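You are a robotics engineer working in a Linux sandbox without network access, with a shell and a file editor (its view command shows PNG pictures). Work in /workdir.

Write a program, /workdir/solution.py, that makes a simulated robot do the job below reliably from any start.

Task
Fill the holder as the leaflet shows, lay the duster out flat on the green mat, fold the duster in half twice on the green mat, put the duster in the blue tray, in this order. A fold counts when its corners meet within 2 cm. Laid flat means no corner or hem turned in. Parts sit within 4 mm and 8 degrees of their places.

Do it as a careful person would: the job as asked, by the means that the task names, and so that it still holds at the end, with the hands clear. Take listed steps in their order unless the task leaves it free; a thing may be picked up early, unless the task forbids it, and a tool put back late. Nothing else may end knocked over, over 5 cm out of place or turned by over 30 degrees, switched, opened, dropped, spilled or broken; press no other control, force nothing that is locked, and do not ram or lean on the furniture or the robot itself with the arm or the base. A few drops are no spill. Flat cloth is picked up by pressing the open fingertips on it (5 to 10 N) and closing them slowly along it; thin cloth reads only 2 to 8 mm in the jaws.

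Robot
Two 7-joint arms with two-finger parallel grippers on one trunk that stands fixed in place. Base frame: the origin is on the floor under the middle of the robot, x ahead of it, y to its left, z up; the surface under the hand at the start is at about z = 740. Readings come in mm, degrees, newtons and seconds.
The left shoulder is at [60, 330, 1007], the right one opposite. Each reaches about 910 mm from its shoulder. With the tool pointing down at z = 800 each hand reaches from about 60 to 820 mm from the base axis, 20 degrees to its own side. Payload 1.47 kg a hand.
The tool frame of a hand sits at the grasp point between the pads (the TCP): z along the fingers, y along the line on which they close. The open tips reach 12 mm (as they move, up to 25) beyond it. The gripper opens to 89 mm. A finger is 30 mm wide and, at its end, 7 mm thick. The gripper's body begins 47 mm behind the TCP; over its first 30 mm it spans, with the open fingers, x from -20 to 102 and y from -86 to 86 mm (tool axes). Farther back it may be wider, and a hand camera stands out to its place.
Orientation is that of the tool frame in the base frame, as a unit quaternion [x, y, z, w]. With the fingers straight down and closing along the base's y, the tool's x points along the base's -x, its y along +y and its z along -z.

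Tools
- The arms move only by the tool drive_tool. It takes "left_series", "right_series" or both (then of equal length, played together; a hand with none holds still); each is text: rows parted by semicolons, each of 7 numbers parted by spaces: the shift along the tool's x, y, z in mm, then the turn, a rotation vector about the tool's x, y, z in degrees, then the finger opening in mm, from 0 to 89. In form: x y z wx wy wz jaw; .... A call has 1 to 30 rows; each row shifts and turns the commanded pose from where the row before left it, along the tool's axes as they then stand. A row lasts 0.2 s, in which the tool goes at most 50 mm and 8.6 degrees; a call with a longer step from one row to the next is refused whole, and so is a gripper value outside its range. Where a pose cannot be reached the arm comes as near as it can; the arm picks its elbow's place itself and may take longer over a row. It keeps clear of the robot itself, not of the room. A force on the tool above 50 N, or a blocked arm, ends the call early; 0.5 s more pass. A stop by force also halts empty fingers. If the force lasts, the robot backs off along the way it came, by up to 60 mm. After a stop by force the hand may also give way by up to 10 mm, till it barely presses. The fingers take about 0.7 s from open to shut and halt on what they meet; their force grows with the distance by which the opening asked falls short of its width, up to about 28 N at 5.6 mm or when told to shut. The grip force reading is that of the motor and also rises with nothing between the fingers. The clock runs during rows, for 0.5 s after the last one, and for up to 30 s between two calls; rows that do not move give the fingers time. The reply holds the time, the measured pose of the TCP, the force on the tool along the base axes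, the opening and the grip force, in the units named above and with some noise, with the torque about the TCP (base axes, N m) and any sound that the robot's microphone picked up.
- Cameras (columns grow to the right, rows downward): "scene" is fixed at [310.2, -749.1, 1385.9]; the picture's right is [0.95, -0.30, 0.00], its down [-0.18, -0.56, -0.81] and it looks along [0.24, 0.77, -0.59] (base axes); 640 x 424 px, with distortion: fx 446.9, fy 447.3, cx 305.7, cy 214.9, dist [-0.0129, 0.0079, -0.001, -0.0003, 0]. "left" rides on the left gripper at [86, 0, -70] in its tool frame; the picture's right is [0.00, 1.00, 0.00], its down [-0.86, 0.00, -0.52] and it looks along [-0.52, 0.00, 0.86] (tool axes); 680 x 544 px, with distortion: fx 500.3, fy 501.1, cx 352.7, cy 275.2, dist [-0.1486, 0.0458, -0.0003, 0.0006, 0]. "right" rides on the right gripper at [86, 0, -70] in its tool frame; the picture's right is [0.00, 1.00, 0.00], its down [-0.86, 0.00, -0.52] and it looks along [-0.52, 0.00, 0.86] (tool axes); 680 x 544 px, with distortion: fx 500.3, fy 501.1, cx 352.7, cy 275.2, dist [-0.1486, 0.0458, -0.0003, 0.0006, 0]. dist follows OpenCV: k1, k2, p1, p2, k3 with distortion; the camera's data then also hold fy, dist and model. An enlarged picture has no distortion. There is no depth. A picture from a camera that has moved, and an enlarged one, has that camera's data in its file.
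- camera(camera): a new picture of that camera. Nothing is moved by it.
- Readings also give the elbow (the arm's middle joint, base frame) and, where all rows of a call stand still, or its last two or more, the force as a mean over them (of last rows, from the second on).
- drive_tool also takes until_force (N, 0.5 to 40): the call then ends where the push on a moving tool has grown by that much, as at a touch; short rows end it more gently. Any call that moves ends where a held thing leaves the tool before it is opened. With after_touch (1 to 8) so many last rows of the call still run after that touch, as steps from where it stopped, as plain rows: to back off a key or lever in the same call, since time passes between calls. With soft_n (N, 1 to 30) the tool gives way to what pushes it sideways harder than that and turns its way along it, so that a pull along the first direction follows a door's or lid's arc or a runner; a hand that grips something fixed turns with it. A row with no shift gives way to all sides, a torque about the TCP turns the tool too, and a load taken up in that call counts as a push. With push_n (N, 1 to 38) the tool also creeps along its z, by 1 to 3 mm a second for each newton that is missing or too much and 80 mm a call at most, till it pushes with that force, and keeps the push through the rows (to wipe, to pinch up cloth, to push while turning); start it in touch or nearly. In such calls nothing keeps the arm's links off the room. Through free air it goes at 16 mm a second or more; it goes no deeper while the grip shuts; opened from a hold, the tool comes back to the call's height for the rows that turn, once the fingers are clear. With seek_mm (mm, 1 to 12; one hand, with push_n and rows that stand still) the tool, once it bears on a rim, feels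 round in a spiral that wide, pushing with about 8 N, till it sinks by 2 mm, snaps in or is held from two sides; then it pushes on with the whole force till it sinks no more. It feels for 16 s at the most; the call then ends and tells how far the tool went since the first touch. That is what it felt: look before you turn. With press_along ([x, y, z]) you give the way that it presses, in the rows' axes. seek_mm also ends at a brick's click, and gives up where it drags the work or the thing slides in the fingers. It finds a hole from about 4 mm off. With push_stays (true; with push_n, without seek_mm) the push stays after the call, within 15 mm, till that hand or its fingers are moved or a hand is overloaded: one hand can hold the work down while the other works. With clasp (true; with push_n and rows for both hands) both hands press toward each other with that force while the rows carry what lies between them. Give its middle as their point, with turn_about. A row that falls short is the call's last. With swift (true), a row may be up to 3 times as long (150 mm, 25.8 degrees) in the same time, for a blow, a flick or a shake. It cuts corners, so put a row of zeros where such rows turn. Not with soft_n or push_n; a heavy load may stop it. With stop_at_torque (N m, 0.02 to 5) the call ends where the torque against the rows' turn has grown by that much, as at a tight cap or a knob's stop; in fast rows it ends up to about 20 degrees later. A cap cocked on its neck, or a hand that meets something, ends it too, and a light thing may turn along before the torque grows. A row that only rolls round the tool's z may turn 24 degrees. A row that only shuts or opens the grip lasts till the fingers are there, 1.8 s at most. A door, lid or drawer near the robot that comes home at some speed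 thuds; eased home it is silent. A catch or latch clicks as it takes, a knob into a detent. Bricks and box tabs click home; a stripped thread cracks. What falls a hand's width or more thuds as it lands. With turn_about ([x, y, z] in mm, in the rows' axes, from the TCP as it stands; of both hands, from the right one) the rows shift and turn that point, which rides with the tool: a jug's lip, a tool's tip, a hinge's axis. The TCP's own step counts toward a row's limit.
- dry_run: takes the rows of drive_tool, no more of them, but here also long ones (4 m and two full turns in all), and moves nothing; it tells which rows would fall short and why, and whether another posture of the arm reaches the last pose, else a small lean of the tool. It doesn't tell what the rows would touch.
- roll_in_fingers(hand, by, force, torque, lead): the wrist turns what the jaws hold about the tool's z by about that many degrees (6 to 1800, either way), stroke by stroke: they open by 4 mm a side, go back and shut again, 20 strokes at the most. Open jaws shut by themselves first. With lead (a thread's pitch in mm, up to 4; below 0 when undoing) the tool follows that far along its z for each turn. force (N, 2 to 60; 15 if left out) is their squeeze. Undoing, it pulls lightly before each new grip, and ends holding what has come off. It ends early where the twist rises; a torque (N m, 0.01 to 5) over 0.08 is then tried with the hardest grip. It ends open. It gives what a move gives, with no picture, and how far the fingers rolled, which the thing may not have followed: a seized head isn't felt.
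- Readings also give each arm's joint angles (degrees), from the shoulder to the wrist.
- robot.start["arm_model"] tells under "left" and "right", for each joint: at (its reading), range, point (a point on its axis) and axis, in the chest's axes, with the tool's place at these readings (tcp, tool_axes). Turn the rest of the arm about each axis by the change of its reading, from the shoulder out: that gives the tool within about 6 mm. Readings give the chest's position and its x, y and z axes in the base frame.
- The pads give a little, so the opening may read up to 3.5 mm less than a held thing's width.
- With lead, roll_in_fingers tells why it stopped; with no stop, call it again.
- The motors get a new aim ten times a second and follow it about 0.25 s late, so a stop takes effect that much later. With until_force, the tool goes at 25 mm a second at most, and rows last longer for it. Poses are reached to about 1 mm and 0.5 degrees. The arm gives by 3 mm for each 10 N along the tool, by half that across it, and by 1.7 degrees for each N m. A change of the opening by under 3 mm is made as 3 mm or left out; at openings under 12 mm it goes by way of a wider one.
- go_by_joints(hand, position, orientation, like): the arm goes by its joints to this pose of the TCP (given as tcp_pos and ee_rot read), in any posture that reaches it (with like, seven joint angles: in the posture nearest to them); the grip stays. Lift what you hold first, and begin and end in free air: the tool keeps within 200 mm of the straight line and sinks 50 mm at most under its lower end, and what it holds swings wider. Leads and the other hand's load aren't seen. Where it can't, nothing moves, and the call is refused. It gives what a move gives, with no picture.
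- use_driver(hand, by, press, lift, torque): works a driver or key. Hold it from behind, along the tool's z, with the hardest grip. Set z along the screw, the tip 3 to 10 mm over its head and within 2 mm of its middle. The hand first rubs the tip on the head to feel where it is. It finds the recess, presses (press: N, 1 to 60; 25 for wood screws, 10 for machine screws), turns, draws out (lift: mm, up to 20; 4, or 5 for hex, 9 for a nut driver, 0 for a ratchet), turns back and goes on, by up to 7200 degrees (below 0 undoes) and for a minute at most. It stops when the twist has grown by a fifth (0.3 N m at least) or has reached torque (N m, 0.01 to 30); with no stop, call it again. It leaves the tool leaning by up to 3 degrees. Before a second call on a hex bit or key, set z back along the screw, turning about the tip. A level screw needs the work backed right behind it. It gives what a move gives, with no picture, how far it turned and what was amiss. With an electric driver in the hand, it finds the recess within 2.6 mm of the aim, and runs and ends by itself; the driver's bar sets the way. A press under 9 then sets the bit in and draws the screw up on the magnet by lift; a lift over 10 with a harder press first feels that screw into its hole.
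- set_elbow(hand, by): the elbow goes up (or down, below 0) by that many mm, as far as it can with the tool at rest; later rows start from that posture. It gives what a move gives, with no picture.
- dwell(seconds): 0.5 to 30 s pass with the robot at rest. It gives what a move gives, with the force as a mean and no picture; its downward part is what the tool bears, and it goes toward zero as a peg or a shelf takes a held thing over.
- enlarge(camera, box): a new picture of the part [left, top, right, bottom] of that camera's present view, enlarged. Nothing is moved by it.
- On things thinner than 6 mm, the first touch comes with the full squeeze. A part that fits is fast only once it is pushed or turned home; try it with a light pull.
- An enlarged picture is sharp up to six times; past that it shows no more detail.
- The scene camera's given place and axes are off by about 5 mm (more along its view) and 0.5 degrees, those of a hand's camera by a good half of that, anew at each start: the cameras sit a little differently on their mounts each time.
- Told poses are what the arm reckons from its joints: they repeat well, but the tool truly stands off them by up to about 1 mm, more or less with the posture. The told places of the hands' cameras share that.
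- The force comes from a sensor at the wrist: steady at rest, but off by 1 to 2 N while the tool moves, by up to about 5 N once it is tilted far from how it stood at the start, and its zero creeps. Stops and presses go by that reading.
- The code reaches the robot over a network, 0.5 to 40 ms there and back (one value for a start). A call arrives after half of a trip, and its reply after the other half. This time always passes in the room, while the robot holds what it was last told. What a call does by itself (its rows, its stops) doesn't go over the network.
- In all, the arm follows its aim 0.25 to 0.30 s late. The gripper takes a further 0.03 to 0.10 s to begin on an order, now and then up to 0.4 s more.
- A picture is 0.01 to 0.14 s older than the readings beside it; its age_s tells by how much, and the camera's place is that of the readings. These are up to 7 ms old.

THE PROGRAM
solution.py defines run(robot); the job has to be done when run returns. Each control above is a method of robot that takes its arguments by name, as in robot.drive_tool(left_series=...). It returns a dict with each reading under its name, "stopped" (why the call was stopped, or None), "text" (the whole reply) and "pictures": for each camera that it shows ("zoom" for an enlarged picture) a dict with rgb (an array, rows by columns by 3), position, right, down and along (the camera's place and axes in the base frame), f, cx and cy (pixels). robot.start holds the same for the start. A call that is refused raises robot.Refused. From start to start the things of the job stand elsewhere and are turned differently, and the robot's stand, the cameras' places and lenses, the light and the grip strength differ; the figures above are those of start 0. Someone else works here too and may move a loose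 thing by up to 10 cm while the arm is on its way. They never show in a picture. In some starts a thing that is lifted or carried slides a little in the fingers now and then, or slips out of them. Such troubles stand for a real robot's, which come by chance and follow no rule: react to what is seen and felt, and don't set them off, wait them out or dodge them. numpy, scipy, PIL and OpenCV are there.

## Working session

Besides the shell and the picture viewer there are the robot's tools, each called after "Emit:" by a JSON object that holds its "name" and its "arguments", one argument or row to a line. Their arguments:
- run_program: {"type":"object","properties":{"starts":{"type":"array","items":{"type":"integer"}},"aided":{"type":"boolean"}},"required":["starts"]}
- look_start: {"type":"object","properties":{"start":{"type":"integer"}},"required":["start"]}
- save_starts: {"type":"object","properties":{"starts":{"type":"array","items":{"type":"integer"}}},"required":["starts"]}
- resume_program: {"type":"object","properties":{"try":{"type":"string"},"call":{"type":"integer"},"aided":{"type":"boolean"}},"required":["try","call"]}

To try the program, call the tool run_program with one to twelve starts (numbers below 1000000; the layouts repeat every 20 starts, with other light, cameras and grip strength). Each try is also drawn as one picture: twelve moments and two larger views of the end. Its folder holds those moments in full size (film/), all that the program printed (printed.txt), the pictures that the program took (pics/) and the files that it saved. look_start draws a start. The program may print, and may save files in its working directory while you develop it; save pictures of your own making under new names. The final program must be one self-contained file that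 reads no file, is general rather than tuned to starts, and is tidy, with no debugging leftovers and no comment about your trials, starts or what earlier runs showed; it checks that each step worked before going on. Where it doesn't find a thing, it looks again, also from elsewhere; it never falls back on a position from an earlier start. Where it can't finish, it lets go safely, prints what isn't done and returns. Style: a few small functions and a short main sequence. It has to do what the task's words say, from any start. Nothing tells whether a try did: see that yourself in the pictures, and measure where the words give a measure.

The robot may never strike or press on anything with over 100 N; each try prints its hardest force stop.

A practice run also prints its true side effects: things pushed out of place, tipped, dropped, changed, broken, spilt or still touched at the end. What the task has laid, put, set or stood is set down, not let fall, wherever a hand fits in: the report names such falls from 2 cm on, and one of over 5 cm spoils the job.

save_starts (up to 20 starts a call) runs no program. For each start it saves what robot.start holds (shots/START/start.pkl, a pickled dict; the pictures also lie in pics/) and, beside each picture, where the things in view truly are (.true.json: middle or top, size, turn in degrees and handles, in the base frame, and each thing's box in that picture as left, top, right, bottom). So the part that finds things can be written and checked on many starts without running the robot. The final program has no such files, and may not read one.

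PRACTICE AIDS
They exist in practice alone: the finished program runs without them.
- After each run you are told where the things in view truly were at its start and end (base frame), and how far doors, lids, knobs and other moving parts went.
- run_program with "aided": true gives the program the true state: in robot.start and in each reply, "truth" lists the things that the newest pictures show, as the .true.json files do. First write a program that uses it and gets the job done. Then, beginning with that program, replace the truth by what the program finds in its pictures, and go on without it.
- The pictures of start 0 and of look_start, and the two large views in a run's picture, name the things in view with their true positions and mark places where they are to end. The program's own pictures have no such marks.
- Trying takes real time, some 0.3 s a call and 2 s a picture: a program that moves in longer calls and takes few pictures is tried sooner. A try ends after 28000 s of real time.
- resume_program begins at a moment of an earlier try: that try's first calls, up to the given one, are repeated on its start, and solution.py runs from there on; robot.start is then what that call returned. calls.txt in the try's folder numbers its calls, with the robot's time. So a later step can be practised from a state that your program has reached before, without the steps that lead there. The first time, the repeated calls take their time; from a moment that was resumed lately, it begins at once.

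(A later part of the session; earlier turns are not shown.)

```bash
cd /workdir && sed -n 300,561p src/5_cloth.py; cat src/dev.py src/x.py src/y.py build.sh z.sh
```

```text
                              for pinch in corner_pinches(hand, corner, point, corner.inward, obstacles))
    if pinch.cost > 100 or not approach(arms, {hand: pinch}, 45):
        return False
    if take_cloth(arms, {hand: pinch}):
        trail_across(arms, table, hand)
    return True


def abreast(table, yaws, middle, width, jaw=BITE):
    """The cost and the poses of the hands side by side, with their fingertips a width apart."""
    obstacles = table.obstacles()
    places = {hand: middle + [0, side * width / 2, 0] for hand, side in SIDE.items()}
    plans = {hand: easy_pose(hand, place, yaws[hand], walled(obstacles, place, places[other(hand)]), jaw=jaw)
             for hand, place in places.items()}
    return sum(plan[0] for plan in plans.values()), {hand: plan[1] for hand, plan in plans.items()}


def arm_gap(hand, place, partner):
    """How near the arm that reaches for a place passes by the other hand."""
    return length(np.linspace(shoulder(hand), place, 30)[:-6, :2] - partner[:2]).min()


def plan_spread(table, cloth, pair, deep):
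    """The cost, the pinches, the turn that brings the hands abreast and the way to trail, for a left and a right corner.

    An open duster is trailed so that it turns over: what the pinches have bent under then lies on top.
    """
    line = unit(pair[0].tip - pair[1].tip)
    points = {hand: corner.tip + (34 if deep and corner.angle > 68 else 8) * heading(corner.inward) - 9 * side * line
              for (hand, side), corner in zip(SIDE.items(), pair)}
    turn = wrap(90 - bearing(points["left"] - points["right"]))
    way = np.sign((cloth.centre - pair[0].tip) @ np.cross(line, UP)) if openness(cloth) > 0.62 else 1
    if abs(turn) > 100:
        return np.inf, None, turn, way
    obstacles, place = table.obstacles(), laying_place(table)
    cost, pinches = abs(turn) / 4, {}
    for (hand, side), corner in zip(SIDE.items(), pair):
        options, crowd = [], walled(obstacles, points[hand], points[other(hand)])
        for pinch in corner_pinches(hand, corner, points[hand], bearing(line), crowd):
            landing = place + np.array([way, side, 0]) * (DUSTER / 2 - 20)
            putting, end = easy_pose(hand, landing, pinch.pose[3] + turn, obstacles)
            options.append((pinch.cost + min(putting, 60) + strain(hand, end) + turn_cost(hand, [pinch.pose, end]), pinch))
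        least, pinches[hand] = cheapest(options)
        cost += least + 2 * max(0, 170 - arm_gap(hand, points[hand], points[other(hand)])) + 200 * (pinches[hand].cost > 110)
    return cost, pinches, turn, way


def swing_abreast(arms, middle, turn):
    """Lift both hands and carry them to a place, turning them as one."""
    paths = {hand: [pose] for hand, pose in poses_of(arms, SIDE, 120).items()}
    start = np.mean([fingertips(path[0]) for path in paths.values()], axis=0)
    for share, path in product((1 / 3, 2 / 3, 1), paths.values()):
        arm = Rotation.from_euler("z", share * turn, degrees=True).apply(path[0][:3] - start)
        path.append(np.array([*(start + share * (middle - start) + arm), path[0][3] + share * turn, *path[0][4:]]))
    arms.move(paths, speed=140, settle=1)


def plan_landing(table, yaws, way, width):
    """The paths on which the hands, a width apart, trail the hanging duster onto its place."""
    excess = max(0, width - DUSTER + 20)
    place, plans = laying_place(table) + [0, excess / 2, 0], []
    for back, aside in product((0, 12, 25, 50, 90), (0, -15, 15, -40, 40)):
        middle = place + [way * (DUSTER / 2 - 0.4 * excess - back), aside, 4]
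        cost, ends = abreast(table, yaws, middle, width, 26)
        plans.append((cost + 3 * back + 1.5 * abs(aside), ends, aside))
    _, ends, aside = cheapest(plans)
    starts = abreast(table, yaws, place + [-way * (DUSTER / 2 + 35), aside, DUSTER + 5], width, 0)[1]
    return {hand: [starts[hand], shifted(starts[hand], [way * 25, 0, -45]),
                   shifted(ends[hand], [-way * 60, 0, 22]), shifted(ends[hand], [-way * 20, 0, 0])] for hand in SIDE}


def spread(arms, table, cloth, pair, deep):
    """Lift the duster by two places, straighten it between them and trail it onto the mat; tell whether that was tried."""
    cost, pinches, turn, way = cheapest(plan_spread(table, cloth, order, deep) for order in (pair, pair[::-1]))
    if cost > 260 or not approach(arms, pinches, 45):
        return False
    if not take_cloth(arms, pinches):
        return True
    table.duster, table.trailed = laying_place(table), way * heading(0)
    swing_abreast(arms, np.array([min(table.duster[0], 460), table.duster[1], CLOTH_Z + DUSTER + 15]), turn)
    if len(holding(arms, SIDE)) == 2:
        arms.move(parted(poses_of(arms, SIDE), 1.35 * DUSTER - length(span(arms))), speed=10, until_force=2)
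        arms.move(parted(poses_of(arms, SIDE), -5))
    if len(holding(arms, SIDE)) == 2:
        arms.move(plan_landing(table, {hand: arms.pose(hand)[3] for hand in SIDE}, way, length(span(arms))), speed=120)
    hands = holding(arms, SIDE)
    if hands and fingertips(arms.pose(hands[0]))[2] > CLOTH_Z + 40:
        release(arms, [other(hands[0])])
        arms.travel({other(hands[0]): arms.rest_pose(other(hands[0]))})
        trail_across(arms, table, hands[0])
    else:
        release(arms, SIDE, 20 * table.trailed)
    return True


def realness(table, cloth, corner):
    """How likely a pointed place is one of the duster's own corners; those that trailed last hung lowest, and are."""
    behind = (cloth.outline @ table.trailed).min() - corner.tip @ table.trailed
    shape = np.interp(corner.angle, (70, 85, 100, 115), (0.85, 0.7, 0.6, 0.25))
    return max(shape, length(table.trailed) * ramp(behind, -110, -40) * ramp(corner.angle, 180, 110))


def promise(table, cloth, a, b):
    """How likely two pointed places are neighbouring corners of the duster."""
    apart = length(a.tip - b.tip)
    hem = max((a.sides @ unit(b.tip - a.tip)).max(), (b.sides @ unit(a.tip - b.tip)).max())
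    beyond = (cloth.outline - a.tip) @ np.cross(unit(b.tip - a.tip), UP)
    diagonal = ramp(apart / length(longest_chord(cloth.outline)), 0.88, 0.96)
    return (realness(table, cloth, a) * realness(table, cloth, b) * (1 - 0.85 * diagonal)
            * np.interp(apart / DUSTER, (0.4, 0.5, 0.9, 1.06, 1.15), (0, 0.45, 1, 1, 0))
            * (0.6 + 0.4 * min(hem / apart, 1)) * (1 - 0.7 * ramp(min(beyond.max(), -beyond.min()), 15, 50)))


def open_out(arms, table, cloth, chance, deep):
    """One go at opening the duster, by two likely corners or else by one."""
    pairs = [(promise(table, cloth, *pair) * chance.uniform(0.8, 1), pair) for pair in combinations(cloth.corners, 2)]
    pairs = [pair for score, pair in sorted(pairs, key=lambda choice: -choice[0]) if score > 0.1]
    corners = sorted(cloth.corners, key=lambda corner: -realness(table, cloth, corner) * chance.uniform(0.7, 1)
                     * length(corner.tip - cloth.centre))
    if not (any(spread(arms, table, cloth, pair, deep) for pair in pairs)
            or any(drag_out(arms, table, corner) for corner in corners)):
        raise Unfinished("the duster lies where no hand can take it")


def plan_wipe(table, cloth, hand, spot, reach):
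    """The cost, the hand, its first and last pose and the other hand's pose for a wipe out to a spot on the hem."""
    obstacles, outward, helper = table.obstacles(), unit(spot - cloth.centre), other(hand)
    start, options = spot - reach * outward, []
    pin = cloth.centre + [-55 * outward[0], SIDE[helper] * (110 - 70 * abs(outward[1])), 0]
    for beyond, turn in product((2, -10), range(0, 360, 45)):
        cost, last = easy_pose(hand, spot + beyond * outward, bearing(outward) + turn, obstacles, jaw=AJAR)
        first = shifted(last, -(reach + beyond) * outward)
        options.append((cost + 3 * (2 - beyond) + abs(turn % 180 - 90) / 2 + turn_cost(hand, [first, last])
                        + crowding(first, AJAR, pin + np.outer(range(0, 300, 20), UP)), first, last))
    cost, first, last = cheapest(options)
    crowd = np.vstack([obstacles] + [gripper_points(shifted(first, gap * unit(pin - start)), AJAR) for gap in (0, 25)])
    pinning, hold = cheapest(easy_pose(helper, pin, yaw * SIDE[helper], crowd, jaw=AJAR) for yaw in (90, 180, 270))
    gap = min(arm_gap(hand, start, pin), arm_gap(helper, pin, start))
    return cost + pinning + 2 * max(0, 170 - gap), hand, first, last, hold


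def wipe(arms, table, cloth, spot, flaw):
    """Hold the duster down with one hand, and skim outward over it with the other to turn a flap back out."""
    reach = min(2 * flaw + 45, length(spot - cloth.centre) - 50)
    cost, hand, first, last, hold = cheapest(plan_wipe(table, cloth, hand, spot, reach) for hand in SIDE)
    if cost < 220 and approach(arms, {hand: Pinch(0, first, AJAR, None), other(hand): Pinch(0, hold, AJAR, None)}, 12):
        arms.move({hand: first, other(hand): shifted(hold, -8 * UP)}, speed=25, until_force=3)
        arms.press_down(other(hand), 10, 3, push_stays=True)
        arms.move({hand: [first, last]}, speed=60)
        arms.press_down(hand, 6, 3)
        withdraw(arms, SIDE)


def smooth(arms, table, allowed):
    """Wipe out what is turned in round an open duster; give how it then lies."""
    wiped = np.zeros(8)
    while True:
        cloth = look_at_cloth(arms, table)
        spots, flaw = hem_spots(cloth), flaws(cloth)
        needs = (flaw > allowed) * (wiped < 1) * (flaw + 20 + 15 * unit(spots - cloth.centre) @ table.trailed)
        if openness(cloth) < 0.74 or needs.max() == 0:
            return cloth
        worst = np.argmax(needs)
        wipe(arms, table, cloth, spots[worst], flaw[worst])
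        wiped[worst] += 1


def lay_flat(arms, table, chance):
    """Spread the duster on the mat till it lies with no corner or hem turned in; give how it lies."""
    doubled = 0
    for count in range(TUNE["goes"]):
        allowed = 8 + 3 * ramp(count, 5, 12)
        cloth = smooth(arms, table, allowed)
        if flaws(cloth).max() <= allowed and openness(cloth) > 0.9:
            return cloth
        doubled = (doubled + 1) * (0.42 < openness(cloth) < 0.56)
        open_out(arms, table, cloth, chance, doubled > 1)
    raise Unfinished("the duster would not lie flat")


# ---------------------------------------------------------------- folding the duster and putting it away

TUNE = dict(jaw1=38, jaw2=64, jaw3=66, shift2=0, goes=8)


def plan_lift(hand, point, across, goal, onward, bite, obstacles, tip=0):
    """The pinch and the end pose of the best way to take a ridge to a goal, turning across to onward."""
    plans = []
    for flip in (-90, 90):
        tilts = [(lean, np.sign(flip) * tip) for lean, _ in LEANS]
        taking, grasp = easy_pose(hand, point, bearing(across) + flip, obstacles, tilts, bite)
        putting, end = easy_pose(hand, goal, bearing(onward) + flip, obstacles, [(grasp[4], 0)])
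        cost = taking + putting + abs(grasp[4]) + turn_cost(hand, [grasp, end])
        plans.append((Pinch(cost, grasp, bite, -across * 0.47 * bite * (tip > 0)), end))
    return min(plans, key=lambda plan: plan[0].cost)


def better_hand(plans):
    hand = min(plans, key=lambda hand: plans[hand][0].cost)
    return {hand: plans[hand]}


def tip_over(arms, hands, onward):
    """Open the leading finger, so that the pinched ridge lies down onward, and withdraw."""
    rows = {}
    for hand in hands:
        step = onward * (30 - arms.opening(hand)) / 8 @ tool_axes(arms.pose(hand))
        rows[hand] = [[*step, 0, 0, 0, width] for width in np.linspace(arms.opening(hand), 30, 5)[1:]]
    arms.drive(rows)
    arms.shift(hands, onward * 6, speed=50, jaw=30)
    withdraw(arms, hands)


def lift_and_lay(arms, plans, hanging, onward, brink, dip):
    """Pinch a ridge, lift it till the rest hangs free, let that dip behind an edge and drag it over the edge.

    The edge lies a distance, brink, before the end of the way; no corner comes down tip first and gets tucked under.
    """
    pinches = {hand: pinch for hand, (pinch, _) in plans.items()}
    if max(pinch.cost for pinch in pinches.values()) < 170 and approach(arms, pinches, 30) and take_cloth(arms, pinches):
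        way = ((brink + 45, hanging + 25), (brink + 45, hanging - dip), (brink, hanging - dip), (40, 25), (0, 0))
        paths = {hand: [shifted(pinch.pose, UP * (hanging + 25) + unit(pinch.drift) * hanging / 2)]
                 + [shifted(end, UP * up - onward * back) for back, up in way] for hand, (pinch, end) in plans.items()}
        if not arms.move(paths, speed=90) and holding(arms, plans):
            arms.move({hand: path[-1] for hand, path in paths.items()}, speed=90)
        tip_over(arms, plans, onward)


def fold_first(arms, table, cloth):
    """Lift the duster by both ends of its middle line and lay it down halved."""
    middles, obstacles = hem_spots(cloth)[[4, 6]], table.obstacles()
    line, bite = middles[0] - middles[1], TUNE["jaw1"]
    table.duster = laying_place(table, (DUSTER / 2, DUSTER))
    goal = table.duster + [DUSTER / 4 - bite / 2, 0, 3]
    plans = {hand: plan_lift(hand, middle - side * 16 * unit(line), unit(np.cross(line, UP)),
                             goal + [0, side * (length(line) / 2 - 16), 0], heading(0), bite, obstacles)
             for (hand, side), middle in zip(SIDE.items(), middles)}
    lift_and_lay(arms, plans, (DUSTER - bite) / 2, heading(0), goal[0] - table.near_edge(), 40)


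def fold_second(arms, table, cloth):
    """Lift the halved duster by its middle and lay it down quartered, with the fold at the far side."""
    edges, obstacles = edges_of(cloth.frame), table.obstacles()
    long, bite = unit(edges[1] - edges[3]), TUNE["jaw2"]
    middle = cloth.frame.mean(axis=0) + TUNE["shift2"] * heading(0)
    table.duster = laying_place(table, (DUSTER / 2, DUSTER / 2))
    goal = table.duster + [DUSTER / 4 - bite / 2, 0, 7]
    plans = {hand: plan_lift(hand, middle, long, goal, heading(0), bite, obstacles) for hand in SIDE}
    lift_and_lay(arms, better_hand(plans), (DUSTER - bite) / 2, heading(0), goal[0] - table.near_edge(), 40)


def put_away(arms, table, cloth):
    """Lift the folded duster by its fold and drag it over the rim into the tray."""
    obstacles, outward, bite = table.obstacles(), np.cross(unit(edges_of(cloth.frame)[3]), UP), TUNE["jaw3"]
    hanging, onward = DUSTER / 2 - bite + 10, heading((table.tray.yaw + 45) % 90 - 45)
    ahead = hanging - DUSTER / 4 + 15
    table.duster = at_height(table.tray.centre, CLOTH_Z + 9)
    plans = {hand: plan_lift(hand, hem_spots(cloth)[7] - outward * (bite / 2 - 10), outward,
                             table.duster + ahead * onward, onward, bite, obstacles, 6) for hand in SIDE}
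    lift_and_lay(arms, better_hand(plans), hanging, onward, TRAY_SIZE[0] / 2 + ahead, 4)



# ================================================================ DEV HOOKS
import pickle, time, builtins, functools
np.set_printoptions(suppress=True, linewidth=250, precision=1)
class Dev:
    t0 = time.time(); truth = {}; n = 0; clock = 0; calls = 0; arms = None
def fmt(v):
    if isinstance(v, Picture): return 'pic%d' % v.n
    if isinstance(v, Part): return v.name
    if isinstance(v, (float, np.floating)): return '%.2f' % v
    if isinstance(v, np.ndarray): return str(np.round(v, 2 if np.abs(v).max(initial=0) <= 1 else 1).tolist()).replace(' ', '') if v.size < 20 else 'arr%s' % (v.shape,)
    if isinstance(v, (tuple, list)): return '(' + ' '.join(fmt(x) for x in v[:8]) + ')'
    if isinstance(v, dict): return '{' + ' '.join(fmt(k) + ':' + fmt(x) for k, x in v.items()) + '}'
    return str(v) if isinstance(v, (str, int, bool, np.bool_, np.integer, type(None))) else '.'
def log(*a):
    with open('log.txt', 'a') as f: builtins.print('%4.0f %5.1f #%d' % (time.time() - Dev.t0, Dev.clock, Dev.calls), *[fmt(x) for x in a], file=f)
class Spy:
    def __init__(s, r):
        s.r = r; s.start = r.start; s.Refused = r.Refused
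        for t in r.start.get('truth', []): Dev.truth[t['name']] = t
    def __getattr__(s, name):
        def call(**kw):
            r = getattr(s.r, name)(**kw); Dev.calls += 1
            Dev.clock = r.get('clock', Dev.clock)
            for t in r.get('truth', []): Dev.truth[t['name']] = t
            if name == 'camera': Dev.shot = r['pictures'][kw['camera']]
            if name == 'drive_tool':
                extra = {k: str(v)[:110] for k, v in r.items() if k not in ('stopped', 'text', 'clock', 'truth', 'pictures') and not k.startswith(('stop', 'left_', 'right_', 'chest', 'left joints', 'right joints'))}
                for h in SIDE:
                    if h + '_series' in kw:
                        y, p, ro = Rotation.from_matrix(Rotation.from_quat(r[h + '_ee_rot']).as_matrix() * [-1, 1, -1]).as_euler('ZYX', degrees=True)
                        log('  mv', h[0], np.array([*r[h + '_tcp_pos'], y, -p, ro]), 'F', np.array(r[h + '_force']), 'w', r[h + '_opening'], 'q', np.round(r[h + '_joint angles']).astype(int), *[k for k in kw if 'series' not in k])
                st = r['stopped'] or ''
                if 'as much as was asked' in st: log('  mv touch')
                elif st: log('  STOP', st[:200])
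                if extra: log('  NOTE', *[k[:5] + v[v.find(': '):][:70] for k, v in extra.items()])
            return r
        return call
_look = Arms.look
def look(self, hand):
    p = _look(self, hand); Dev.n += 1; p.n = Dev.n
    shot = dict(Dev.shot); shot['rgb'] = cv2.imencode('.jpg', shot['rgb'][:, :, ::-1], [cv2.IMWRITE_JPEG_QUALITY, 97, cv2.IMWRITE_JPEG_SAMPLING_FACTOR, cv2.IMWRITE_JPEG_SAMPLING_FACTOR_444])[1]
    with open('pics.pkl', 'ab') as f: pickle.dump(dict(n=p.n, hand=hand, shot=shot, white=self.white[hand], pose=self.pose(hand), jaw=self.opening(hand), truth=dict(Dev.truth), clock=Dev.clock), f)
    return p
Arms.look = look
def trace(*names):
    for name in names:
        owner, _, attr = name.rpartition('.')
        f = getattr(globals()[owner], attr) if owner else globals().get(name)
        if f is None: continue
        def g(*a, _f=f, _n=attr, **k):
            r = _f(*a, **k); log(_n, *[x for x in a if not isinstance(x, (Arms, Table))], '->', r); return r
        if owner: setattr(globals()[owner], attr, g)
        else: globals()[name] = g
def snap(arms, centre, half=200):
    if not hasattr(Dev, 'sc'): Dev.sc = arms.robot.start.get('pictures', {}).get('scene') or arms.robot.camera(camera='scene')['pictures']['scene']
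    c = Dev.sc
    q = np.array([c['right'], c['down'], c['along']]) @ (np.array(centre) - c['position'])
    u, v, k = c['cx'] + c['f'] * q[0] / q[2], c['cy'] + c['f'] * q[1] / q[2], half * c['f'] / q[2]
    try: arms.robot.enlarge(camera='scene', box=[int(max(0, u - 1.5 * k)), int(max(0, v - k)), int(min(640, u + 1.5 * k)), int(min(424, v + k))])
    except arms.robot.Refused: pass
def true_cloth(tag=''):
    d = Dev.truth.get('duster')
    if not d: return
    c = np.array(d['own_corners'])
    log('TRUE', tag, c.astype(int), 'open', d['lies_open'], 'top', d['top_z'], 'sides', length(c - np.roll(c, -1, 0)).round().astype(int))
    return c
trace('fit_flat', 'take', 'see_held', 'see_hole', 'insert', 'seat', 'turn_up', 'check_holder', 'Table.see_holder', 'Table.see_part', 'pinch_up', 'approach', )
def act(name):
    f = globals()[name]
    def g(arms, *a, **k):
        n = Dev.calls; log('>>', name); r = f(arms, *a, **k)
        log('ACT' if Dev.calls > n else 'ACT no' if name == 'wipe' else 'skip', name + (str(np.argmin(length(hem_spots(a[1]) - a[2]))) if name == 'wipe' else '*' if name == 'spread' and a[3] else ''), r); return r
    globals()[name] = g
for name in ('spread', 'wipe', 'drag_out', 'fold_first', 'fold_second', 'put_away'): act(name)
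_lac = look_at_cloth
def look_at_cloth(arms, table, *a, **k):
    cloth = _lac(arms, table, *a, **k); own = true_cloth()
    log('SEEN p%d' % Dev.n, 'area', openness(cloth), 'flaws', flaws(cloth).round().astype(int), 'dents', dents(cloth).round().astype(int), 'edges', length(edges_of(cloth.frame)).round().astype(int), 'frame', cloth.frame[:, :2].round().astype(int))
    return cloth
def held_log(name):
    f = globals()[name]
    def g(arms, hands, *a, **k):
        log('HELD', [arms.opening(h) for h in hands], int(length(span(arms))) if len(hands) == 2 else '', '-' if a and a[0][0] < -0.5 else '')
        return f(arms, hands, *a, **k)
    globals()[name] = g
held_log('release'); held_log('tip_over')
_hm = hands_meet
def hands_meet(poses, jaws):
    r = _hm(poses, jaws)
    if r: log('NOTE guard', poses['left'][-1], poses['right'][-1])
    return r
def closeup(arms, table, cloth, points):
    hand = 'left' if arms.pose('left')[2] > arms.pose('right')[2] else 'right'
    p = Picture(Dev.shot, arms.white[hand], arms.pose(hand), 89); px = p.pixels(np.array(points))
    lo, hi = np.maximum(px.min(0) - 25, 0).astype(int), np.minimum(px.max(0) + 25, [679, 543]).astype(int)
    try: arms.robot.enlarge(camera=hand, box=[*lo.tolist(), *hi.tolist()])
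    except arms.robot.Refused: pass
def see(arms, table):
    cloth = look_at_cloth(arms, table); closeup(arms, table, cloth, cloth.frame); return cloth
def resumed(robot):
    arms = Arms(Spy(robot)); t = Table(); arms.robot.camera(camera='scene'); T = Dev.truth
    t.mat = Flat(at_height(T['green mat']['top'], 742), 0, MAT_SIZE)
    t.holder = Flat(at_height(T['wooden holder']['centre'], 768), T['wooden holder']['yaw'], HOLDER_SIZE)
    t.tray = Flat(at_height(T['blue tray'].get('centre') or T['blue tray']['top'], 760), T['blue tray']['yaw'], TRAY_SIZE)
    t.seated = set(PARTS); t.duster = np.array(T['duster']['centre']); log('HOLDER DONE')
    return arms, t
def run(robot):
    arms = Arms(Spy(robot)); table = Table()
    try:
        fill_holder(arms, table)
        log('HOLDER DONE')
        table.duster = table.heap.mean(axis=0); table.heap = np.zeros((0, 3))
        rng = np.random.default_rng(abs(int(table.duster[1] * 100)))
        cloth = lay_flat(arms, table, rng); closeup(arms, table, cloth, cloth.frame)
        side = np.sort(length(edges_of(cloth.frame)))[2:].mean()
        for step, size in ((fold_first, (side / 2, side)), (fold_second, (side / 2,) * 2), (put_away, (side / 2,) * 2)):
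            step(arms, table, cloth); cloth = see(arms, table)
            if not lies_folded(cloth, size):
                log('SAY not folded')
                if abs(cloth.area / np.prod(size) - 1) > 0.2: break
    except Exception:
        import traceback; log(traceback.format_exc()[-400:])
    log('DONE')
def run(robot):
    arms, table = resumed(robot)
    try:
        cloth = look_at_cloth(arms, table)
        for step in (fold_first, fold_second, put_away):
            step(arms, table, cloth); snap(arms, table.duster, 110); cloth = see(arms, table)
        for yaw, roll in ((90, 0), (90, 25), (-90, 0), (-90, -25)):
            arms.travel({h: tip_pose(np.array([330, -90 + 120 * s, 880]), yaw * s, 0, roll * s) for h, s in SIDE.items()}, jaw=0)
            arms.move({h: tip_pose(np.array([165, -90 + 120 * s, 820]), yaw * s, 0, roll * s) for h, s in SIDE.items()}, speed=100)
            snap(arms, [150, -90, 950], 300)
            arms.shift(SIDE, [160, 0, 60])
    except Exception:
        import traceback; log(traceback.format_exc()[-600:])
    log('DONE')
#!/bin/bash
cd /workdir; cat src/[1-9]_*.py src/dev.py src/${1:-x}.py > solution.py && python3 -c "import solution" && date
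#!/bin/bash
cd /workdir; rm -f v/a.jpg; d=$(ls -d runs/* | tail -1)
python3 sm.py $(basename $d)
python3 mont.py v/a.jpg ${2:-5} ${3:-300} $(ls $d/pics/*zoom.png | tail -${1:-10}); date
```

```bash
cd /workdir && cut -c1-210 runs/027_start44/log.txt | head -70; ls runs/027_start44 runs/027_start44/pics; tail -60 runs/027_start44/calls.txt | cut -c1-80; cat sm.py
```

```text
  71 312.8 #2 HOLDER DONE
  72 313.8 #3   mv l [356.9,55.3,1106.0,179.8,-31.0,0.1] F [0.7,0.1,-0.5] w 88.90 q [6,-40,36,132,4,58,39]
  72 313.8 #3   mv r [430.0,-400.1,1060.1,-179.9,-14.8,-0.1] F [0.2,0.5,-0.1] w 88.40 q [-72,-47,41,132,40,76,-44]
  73 313.8 #4 TRUE  [[316,189,748],[586,191,754],[586,-82,753],[315,-77,743]] open 0.97 top 755.00 sides [270,273,271,266]
  73 313.8 #4 SEEN p1 area 1.00 flaws [4,6,6,2,-2,-3,-4,0] dents [4,6,6,2] edges [275,278,276,279] frame [[588,198],[313,195],[315,-83],[591,-81]]
  73 313.8 #4 >> fold_first
  76 318.0 #5   mv l [450.6,292.3,900.2,90.6,0.1,-0.1] F [0.4,-0.3,0.4] w 38.00 q [22,-10,-16,139,-4,51,-81]
  76 318.0 #5   mv r [453.9,-174.9,900.9,-89.5,0.2,0.2] F [-0.1,0.0,-0.5] w 38.00 q [-62,-25,79,132,29,57,-91]
  77 319.6 #6   mv l [450.8,179.4,800.2,90.5,0.1,0.1] F [0.1,-0.3,0.3] w 38.00 q [28,8,-7,139,2,34,-70]
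  77 319.6 #6   mv r [453.3,-66.1,800.5,-89.7,-0.3,-0.2] F [0.1,0.1,-0.1] w 38.00 q [-84,-35,115,124,45,48,-88]
  77 319.6 #6 approach {left:(9.28 [450.7,180.8,770.3,90.5,0.0,0.0] 38 [-0.0,-0.0,0.0]) right:(7.73 [452.7,-65.9,770.3,-89.5,0.0,0.0] 38 [-0.0,-0.0,0.0])} 30 -> True
  80 321.9 #7   mv l [450.8,182.0,767.9,90.5,0.2,-0.0] F [0.7,-0.5,0.8] w 38.00 q [28,12,-7,140,3,28,-71] until_force
  80 321.9 #7   mv r [452.5,-65.5,768.1,-89.7,0.3,-0.0] F [-0.3,0.0,1.2] w 37.70 q [-88,-39,120,124,49,46,-90] until_force
  80 321.9 #7   mv touch
  83 323.3 #8   mv l [451.1,181.9,767.5,90.5,0.1,-0.1] F [-0.7,0.3,6.8] w 38.00 q [28,13,-6,140,3,28,-71] push_n
  83 323.3 #8   mv r [452.8,-65.4,767.8,-89.7,0.2,-0.0] F [-1.7,-0.8,6.8] w 38.00 q [-88,-39,120,124,49,46,-90] push_n
  91 326.4 #9   mv l [451.2,181.0,767.9,90.5,-0.1,-0.4] F [-1.1,-0.1,6.1] w 2.30 q [28,12,-6,140,3,27,-71] push_n
  91 326.4 #9   mv r [453.1,-65.5,768.5,-89.7,0.2,0.4] F [0.0,0.0,6.1] w 2.30 q [-88,-39,120,124,49,45,-90] push_n
  93 327.4 #10   mv l [450.8,182.2,781.8,90.5,-0.0,-0.2] F [0.2,-0.4,-0.1] w 2.30 q [28,10,-7,140,2,30,-70]
  93 327.4 #10   mv r [451.9,-66.3,783.1,-89.7,0.4,0.2] F [0.0,0.1,-0.4] w 2.30 q [-86,-37,118,125,47,47,-89]
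  93 327.4 #10 pinch_up {left:(9.28 [450.7,180.8,770.3,90.5,0.0,0.0] 38 [-0.0,-0.0,0.0]) right:(7.73 [452.7,-65.9,770.3,-89.5,0.0,0.0] 38 [-0.0,-0.0,0.0])} -> True
 106 332.2 #11   mv l [215.0,176.0,916.6,89.8,-0.1,0.4] F [0.2,-0.2,0.0] w 2.30 q [37,-53,7,166,6,68,-51]
 106 332.2 #11   mv r [215.9,-72.7,917.8,-89.7,-0.1,-0.1] F [0.0,0.1,-0.4] w 2.30 q [-4,-55,55,150,44,75,-70]
 124 337.0 #12   mv l [496.5,174.9,773.0,90.0,-0.0,0.3] F [-0.2,-0.3,0.8] w 2.30 q [22,18,-3,130,2,32,-72]
 124 337.0 #12   mv r [497.3,-70.7,773.7,-90.2,-0.2,-0.1] F [-0.4,0.1,0.3] w 2.30 q [-94,-46,119,116,53,52,-94]
 124 337.0 #12 HELD (2.30 2.30) 245 
 127 338.3 #13   mv l [509.8,175.0,773.1,89.9,-0.0,0.3] F [0.1,-0.3,0.0] w 30.40 q [22,20,-3,127,2,34,-72]
 127 338.3 #13   mv r [510.8,-71.3,773.6,-90.2,-0.3,-0.2] F [-0.2,0.0,-0.5] w 29.90 q [-96,-47,120,113,53,53,-94]
 129 339.1 #14   mv l [515.9,175.3,773.4,90.0,-0.1,0.2] F [0.3,-0.6,0.0] w 30.40 q [22,21,-3,126,2,34,-73]
 129 339.1 #14   mv r [516.6,-71.3,773.7,-90.2,-0.3,-0.2] F [-0.2,0.0,-0.2] w 29.90 q [-97,-47,120,112,53,54,-94]
 132 341.1 #15   mv l [515.5,285.4,900.4,89.8,-0.2,0.3] F [0.1,-0.1,0.0] w 30.40 q [14,3,-8,126,1,52,-85]
 132 341.1 #15   mv r [517.4,-181.0,899.8,-90.2,-0.5,-0.2] F [0.1,0.3,0.0] w 29.90 q [-89,-32,98,119,37,62,-99]
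 132 341.1 #15 ACT fold_first None
 137 344.9 #18   mv l [352.5,50.4,1103.8,179.9,-31.4,-0.3] F [0.4,0.2,-0.3] w 88.90 q [6,-40,37,132,3,58,40]
 137 344.9 #18   mv r [430.7,-400.3,1061.1,-179.7,-15.1,0.1] F [0.3,0.4,-0.2] w 88.90 q [-78,-52,44,132,44,80,-48]
 138 344.9 #19 TRUE  [[380,184,757],[374,185,743],[377,-92,743],[373,-80,743]] open 0.49 top 760.00 sides [15,277,13,264]
 138 344.9 #19 SEEN p2 area 0.50 flaws [132,132,131,131,-1,131,-2,131] dents [2,6,5,2] edges [139,281,140,280] frame [[512,191],[373,191],[373,-90],[513,-90]]
 139 344.9 #20 >> fold_second
 142 348.6 #21   mv l [430.3,400.7,1059.7,-180.0,-14.9,0.1] F [0.6,0.0,0.1] w 88.90 q [0,-32,-10,135,-4,62,-8]
 142 348.6 #21   mv r [442.5,50.6,799.3,-179.8,0.0,0.1] F [0.2,0.0,0.2] w 64.00 q [-73,-75,95,106,76,81,2]
 142 348.6 #21 approach {right:(6.18 [442.4,50.3,770.3,-179.9,0.0,0.0] 64 [-0.0,0.0,-0.0])} 30 -> True
 146 351.1 #22   mv r [442.4,50.1,764.6,-179.8,0.0,0.1] F [-0.2,0.1,0.9] w 64.00 q [-74,-76,99,106,79,78,2] until_force
 146 351.1 #22   mv touch
 149 352.5 #23   mv r [442.6,50.4,764.1,-179.8,-0.1,0.0] F [-2.1,-0.8,6.5] w 64.50 q [-74,-76,99,106,79,78,2] push_n
 177 363.2 #24   mv r [443.1,50.5,768.8,-179.8,-0.2,0.0] F [0.0,-0.5,6.3] w 3.90 q [-74,-76,98,106,79,78,2] push_n
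 181 364.2 #25   mv r [442.2,49.9,781.9,-179.8,-0.2,0.0] F [-0.2,0.1,-0.4] w 3.90 q [-74,-75,97,106,77,79,2]
 181 364.2 #25 pinch_up {right:(6.18 [442.4,50.3,770.3,-179.9,0.0,0.0] 64 [-0.0,0.0,-0.0])} -> True
 198 369.2 #26   mv r [210.3,52.5,900.3,-90.5,0.0,-0.2] F [0.0,-0.2,-0.4] w 3.90 q [-18,-41,78,132,44,66,-55]
 212 373.5 #27   mv r [483.5,52.3,777.7,-90.5,0.1,-0.2] F [-0.2,-0.3,2.2] w 4.40 q [-90,-54,120,100,54,60,-80]
 212 373.5 #27 HELD (4.40)  
 216 374.9 #28   mv r [496.2,52.6,776.5,-90.2,0.1,-0.2] F [-0.2,-0.1,-0.2] w 30.40 q [-93,-55,121,97,54,61,-80]
 219 375.7 #29   mv r [501.9,52.3,776.9,-90.2,0.0,-0.3] F [0.0,0.0,-0.2] w 30.40 q [-94,-56,121,96,54,62,-80]
 221 378.4 #30   mv r [502.8,-56.8,899.9,-90.2,0.0,-0.3] F [-0.1,-0.1,-0.3] w 30.40 q [-85,-40,103,109,42,68,-87]
 221 378.4 #30 ACT fold_second None
 224 382.0 #32   mv l [430.3,400.6,1059.6,-180.0,-14.9,0.1] F [0.6,0.3,-0.1] w 88.90 q [0,-32,-10,135,-4,62,-8]
 224 382.0 #32   mv r [428.8,-401.1,1060.1,180.0,-14.9,-0.1] F [0.2,0.4,0.2] w 30.40 q [-76,-50,43,132,42,78,-47]
 231 387.4 #34   mv l [352.9,51.0,1105.7,-179.9,-31.0,0.0] F [0.8,0.8,0.2] w 88.90 q [6,-40,37,132,3,58,40]
 231 387.4 #34   mv r [429.8,-400.0,1060.0,-179.9,-15.1,0.0] F [0.3,0.3,-0.1] w 88.90 q [-1,-33,-9,136,-3,62,-8]
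 232 387.4 #35 TRUE  [[374,-6,757],[360,16,747],[358,10,747],[380,-1,752]] open 0.27 top 766.00 sides [28,6,25,9]
 232 387.4 #35 SEEN p3 area 0.27 flaws [130,130,126,130,125,122,125,122] dents [6,6,16,6] edges [141,145,156,141] frame [[524,117],[384,137],[355,-5],[510,-24]]
 234 387.4 #36 >> put_away
 238 391.7 #37   mv l [430.5,401.3,1060.2,179.8,-15.4,-0.0] F [0.5,0.1,-0.1] w 88.90 q [1,-33,-11,136,-4,62,-8]
 238 391.7 #37   mv r [493.4,49.0,800.7,-95.2,0.1,-6.3] F [-0.2,-0.4,-0.5] w 66.00 q [31,35,10,96,-2,54,-44]
 238 391.7 #37 approach {right:(11.99 [496.5,48.4,770.9,-95.5,0.0,-6.0] 66 [-30.9,3.0,-0.0])} 30 -> True
 241 394.2 #38   mv r [497.6,48.1,765.4,-95.6,-0.1,-5.9] F [-0.6,-0.6,1.1] w 66.00 q [31,39,10,97,-3,49,-44] until_force
 241 394.2 #38   mv touch
 245 395.5 #39   mv r [499.7,47.8,764.0,-95.8,-0.1,-5.3] F [0.7,-1.2,4.8] w 66.80 q [31,39,10,97,-3,48,-43] push_n
 261 399.1 #40   mv r [469.6,51.4,769.4,-95.5,-0.4,-5.5] F [1.4,-1.9,7.0] w 3.60 q [32,35,11,103,-2,46,-42] push_n
 265 400.1 #41   mv r [466.8,50.9,782.7,-95.6,0.1,-5.7] F [-0.1,-0.4,-0.4] w 3.60 q [32,33,11,103,-2,48,-41]
 265 400.1 #41 pinch_up {right:(11.99 [496.5,48.4,770.9,-95.5,0.0,-6.0] 66 [-30.9,3.0,-0.0])} -> True
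runs/027_start44:
calls.txt
film
film.png
log.txt
pics
pics.pkl
printed.txt
solution.py

runs/027_start44/pics:
227_left.json
227_left.png
229_scene.json
229_scene.png
231_left.json
231_left.png
244_scene.json
244_scene.png
245_zoom.json
245_zoom.png
247_left.json
247_left.png
248_zoom.json
248_zoom.png
260_zoom.json
260_zoom.png
265_left.json
265_left.png
266_zoom.json
266_zoom.png
278_zoom.json
278_zoom.png
280_right.json
280_right.png
281_zoom.json
281_zoom.png
284_zoom.json
284_zoom.png
289_zoom.json
289_zoom.png
293_zoom.json
293_zoom.png
297_zoom.json
297_zoom.png
198 321.9 s drive_tool
199 323.3 s drive_tool
200 326.4 s drive_tool
201 327.4 s drive_tool
202 332.2 s drive_tool
203 337.0 s drive_tool
204 338.3 s drive_tool
205 339.1 s drive_tool
206 341.1 s drive_tool
207 341.1 s camera
208 341.1 s enlarge
209 344.9 s drive_tool
210 344.9 s camera
211 345.4 s enlarge
212 348.6 s drive_tool
213 351.1 s drive_tool
214 352.5 s drive_tool
215 363.2 s drive_tool
216 364.2 s drive_tool
217 369.2 s drive_tool
218 373.5 s drive_tool
219 374.9 s drive_tool
220 375.7 s drive_tool
221 378.4 s drive_tool
222 378.4 s enlarge
223 382.0 s drive_tool
224 385.0 s go_by_joints
225 387.4 s drive_tool
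226 387.4 s camera
227 387.9 s enlarge
228 391.7 s drive_tool
229 394.2 s drive_tool
230 395.5 s drive_tool
231 399.1 s drive_tool
232 400.1 s drive_tool
233 404.2 s drive_tool
234 408.4 s drive_tool
235 409.8 s drive_tool
236 410.5 s drive_tool
237 413.2 s drive_tool
238 413.3 s enlarge
239 417.8 s drive_tool
240 417.9 s camera
241 418.3 s enlarge
242 421.9 s drive_tool
243 424.9 s drive_tool
244 424.9 s enlarge
245 427.0 s drive_tool
246 429.2 s drive_tool
247 431.5 s drive_tool
248 431.6 s enlarge
249 433.1 s drive_tool
250 438.9 s drive_tool
251 441.5 s drive_tool
252 441.6 s enlarge
253 442.9 s drive_tool
254 444.3 s drive_tool
255 446.7 s drive_tool
256 446.7 s enlarge
257 448.1 s drive_tool
import sys, glob, re, json, numpy as np
for d in sorted(sum((glob.glob(f'/workdir/runs/{a}*') for a in sys.argv[1:] if a[0] != '-'), [])):
    L = open(d + '/log.txt').read().split('\n'); k = next((i for i, l in enumerate(L) if 'HOLDER DONE' in l), 0)
    H = '\n'.join(L[:k]); out = [f"== {d.split('/')[-1]} pokes {H.count('press_along')} seats {H.count(' seat ')} ups {H.count('turn_up')} stops {H.count('STOP')} notes {H.count('NOTE')}; end {L[-2].split()[0]}s\n"]
    own = None; rest = L[k + 1:]
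    for i, l in enumerate(rest):
        m = re.match(r' *\d+ +[\d.]+ #(\d+) +(.*)', l)
        if not m:
            if l.strip() and not l.startswith('  '): out.append(l[:100] + '\n')
            continue
        n, t = m.groups()
        if t.startswith('TRUE'): own = np.array(json.loads(re.search(r'\[\[.*\]\]', t).group()))
        elif t.startswith('SEEN'):
            w = t.split(); a = float(w[3]); last = next((o for o in out[::-1] if o.startswith('>')), ''); nxt = next((x for x in rest[i:] if '>> ' in x), '')
            s = f"{a*100:.0f}"; fr = np.array(json.loads(w[11])); long = False
            if 'fold' in last or 'put' in last:
                long = True; s += f" #{n} {w[1]} d{w[7]} e{w[9]}"
                if own is not None:
                    if 'first' in last:
                        o = own[np.argsort(-own[:, 1])]; prs = [p[np.argsort(p[:, 2])] for p in (o[:2], o[2:])]
                        s += ' GAP' + str([(p[1] - p[0]).tolist() for p in prs]).replace(' ', '')
                    else:
                        o = own[np.argsort(own[:, 2])]; s += ' GAP %.0f ' % np.linalg.norm(own - own[:, None], axis=2).max() + str((o[1:] - o[0]).tolist()).replace(' ', '')
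            elif a > 0.74 and ('-v' in sys.argv or 'wipe' not in nxt and ('-q' not in sys.argv or 'spread' not in nxt)):
                long = True; s += f" #{n} {w[1]} f{w[5]}"
                if own is not None: s += ' own' + str([(own[np.argmin(np.linalg.norm(own[:, :2] - q, axis=1))] - [*q, 743]).tolist() for q in fr]).replace(' ', '').replace('],[', ' ')
            out.append(s + ('\n' if long else ' '))
        elif t.startswith('ACT'): out.append('>' + t[4:].replace(' True', '').replace(' None', '').replace('spread', 'S').replace('drag_out', 'D').replace('wipe', 'w')[:60] + ' ')
        elif t.startswith('HELD'): out.append(re.sub(r'(\.\d)0', r'\1', t[5:]).strip() if '-q' not in sys.argv else '')
        elif t.startswith(('STOP', 'NOTE', 'SAY')): out.append('!' + re.sub(r'stopped in row \d+|; the comm.*', '', t)[:70] + ' ')
        elif t.startswith('pinch') and t.endswith('False'): out.append('!miss ')
    print(''.join(out).rstrip())
```

View /workdir/v/a.jpg

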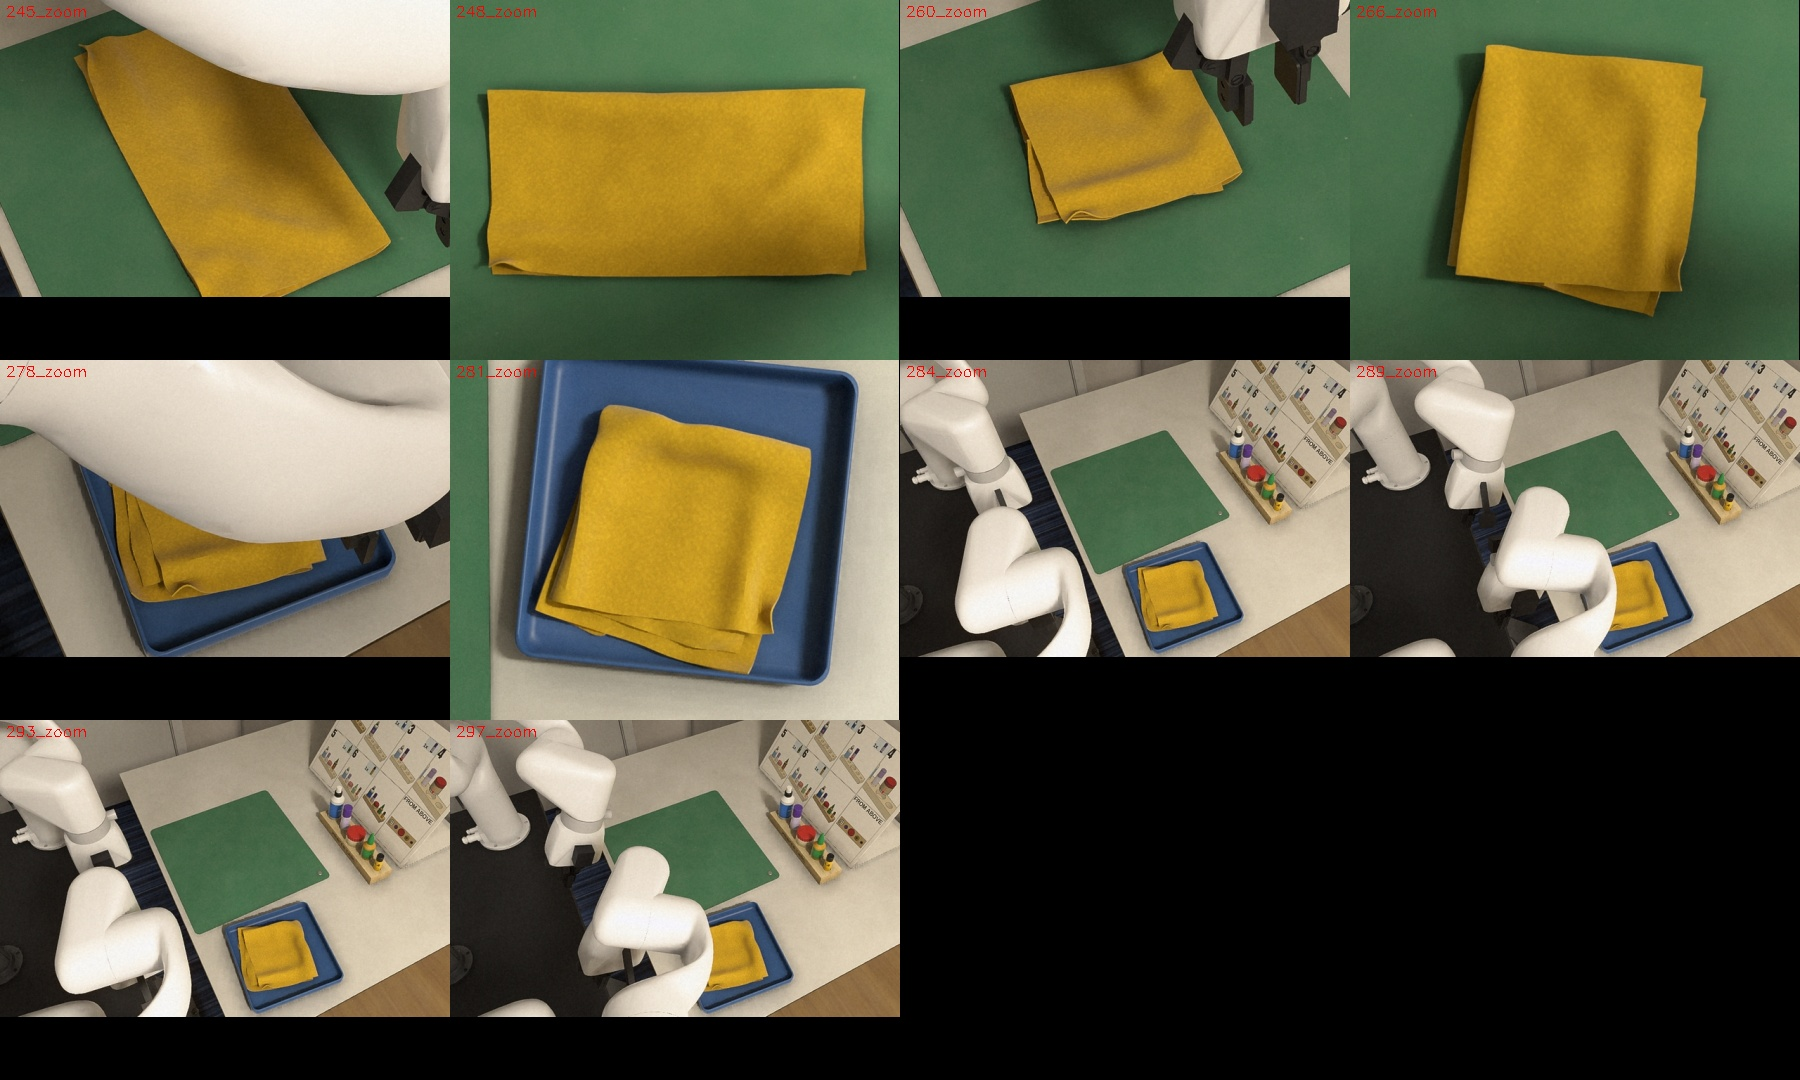

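```bash
cd /workdir && for d in $(grep -l "ACT fold_second" runs/*/log.txt | cut -d/ -f2); do python3 sm.py $d -q 2>/dev/null | grep -E "==|GAP" | sed -E 's/pokes.*//; s/^.*(>fold|>put)/\1/' | cut -c1-150; done
```

```text
== 014_start73 
>fold_first 53 #36 p3 d[1,10,7,2] e[147,285,140,275] GAP[[32,-4,16],[-4,8,3]]
>fold_second 27 #50 p4 d[9,9,4,2] e[142,149,140,142] GAP 41 [[-3,15,2],[17,24,5],[27,9,30]]
>put_away 25 #64 p5 d[7,13,4,2] e[143,140,134,136] GAP 50 [[10,11,4],[11,10,5],[37,1,33]]
== 020_start58 
>fold_first False 34 #38 p3 d[9,31,10,43] e[147,278,74,254] GAP[[77,24,163],[59,216,22]]
>fold_second 35 #52 p5 d[7,23,40,55] e[160,250,160,209] GAP 216 [[-111,-47,0],[20,-99,0],[98,-101,16]]
>put_away 44 #65 p6 d[67,28,25,2] e[144,306,120,311] GAP 310 [[-63,59,0],[18,-99,2],[61,-225,16]]
== 021_start58 
>fold_first 53 #62 p5 d[2,5,2,2] e[140,279,140,280] GAP[[-5,-5,3],[-4,0,3]]
>fold_second 27 #74 p6 d[4,4,2,2] e[140,139,140,144] GAP 16 [[-7,-9,0],[-6,6,5],[-6,2,7]]
>put_away 26 #86 p7 d[6,7,3,7] e[139,140,141,135] GAP 19 [[8,-5,2],[6,4,6],[-3,-11,13]]
== 022_start64 
>fold_first 53 #225 p35 d[2,8,4,1] e[141,278,139,278] GAP[[-3,-2,2],[-10,1,5]]
>fold_second 29 #237 p36 d[3,24,3,4] e[150,162,142,144] GAP 63 [[-18,-60,0],[-20,-33,3],[-24,-19,9]]
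>put_away 29 #250 p37 d[23,32,3,3] e[163,163,136,154] GAP 54 [[2,-5,9],[3,-5,15],[47,20,19]]
== 025_start80 
>fold_first 48 #148 p27 d[5,2,2,3] e[137,273,135,280] GAP[[-6,-1,16],[-1,6,14]]
>fold_second 26 #160 p28 d[19,14,12,9] e[142,154,142,157] GAP 50 [[-25,1,0],[21,12,4],[18,11,23]]
>put_away 25 #173 p29 d[27,12,5,5] e[142,143,142,153] GAP 45 [[-5,-26,3],[26,-27,5],[22,-29,26]]
== 025_start81 
>fold_first 49 #161 p27 d[5,12,2,4] e[137,277,135,283] GAP[[35,17,6],[-1,19,8]]
>fold_second 25 #173 p28 d[3,9,6,5] e[139,140,142,146] GAP 70 [[29,64,0],[-12,58,2],[23,59,19]]
>put_away 25 #185 p29 d[5,9,4,6] e[141,141,139,143] GAP 47 [[29,8,1],[-17,0,5],[24,-4,10]]
== 025_start83 
>fold_first 48 #297 p42 d[6,2,2,10] e[135,278,136,283] GAP[[-18,-4,15],[-15,-8,21]]
>fold_second 26 #309 p43 d[2,6,4,5] e[128,145,145,154] GAP 32 [[7,14,10],[13,25,16],[-1,8,24]]
>put_away 25 #321 p44 d[4,9,4,6] e[138,145,135,147] GAP 30 [[8,9,20],[-6,-4,23],[9,13,26]]
== 025_start86 
>fold_first 50 #128 p25 d[2,1,1,5] e[138,276,137,282] GAP[[4,3,10],[0,8,3]]
>fold_second 24 #140 p26 d[2,2,7,8] e[138,137,137,137] GAP 55 [[11,49,0],[8,51,1],[12,53,10]]
>put_away 25 #152 p27 d[6,10,5,16] e[141,137,141,147] GAP 41 [[11,38,0],[-4,41,2],[4,34,15]]
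== 025_start87 
>fold_first 51 #187 p33 d[6,2,2,4] e[139,281,139,283] GAP[[10,-3,29],[11,-6,9]]
>fold_second 29 #199 p34 d[14,25,3,3] e[142,158,144,168] GAP 52 [[-2,35,2],[12,-15,9],[5,7,26]]
>put_away 28 #212 p35 d[15,28,4,8] e[149,153,141,168] GAP 36 [[-5,-26,2],[3,-29,3],[5,-29,21]]
== 027_start44 
>fold_first 50 #19 p2 d[2,6,5,2] e[139,281,140,280] GAP[[6,-1,14],[4,-12,0]]
>fold_second 27 #35 p3 d[6,6,16,6] e[141,145,156,141] GAP 28 [[-2,-6,0],[20,-17,5],[14,-22,10]]
>put_away 26 #49 p4 d[5,4,9,7] e[140,146,150,138] GAP 47 [[-7,21,1],[13,-20,13],[-11,-5,13]]
```

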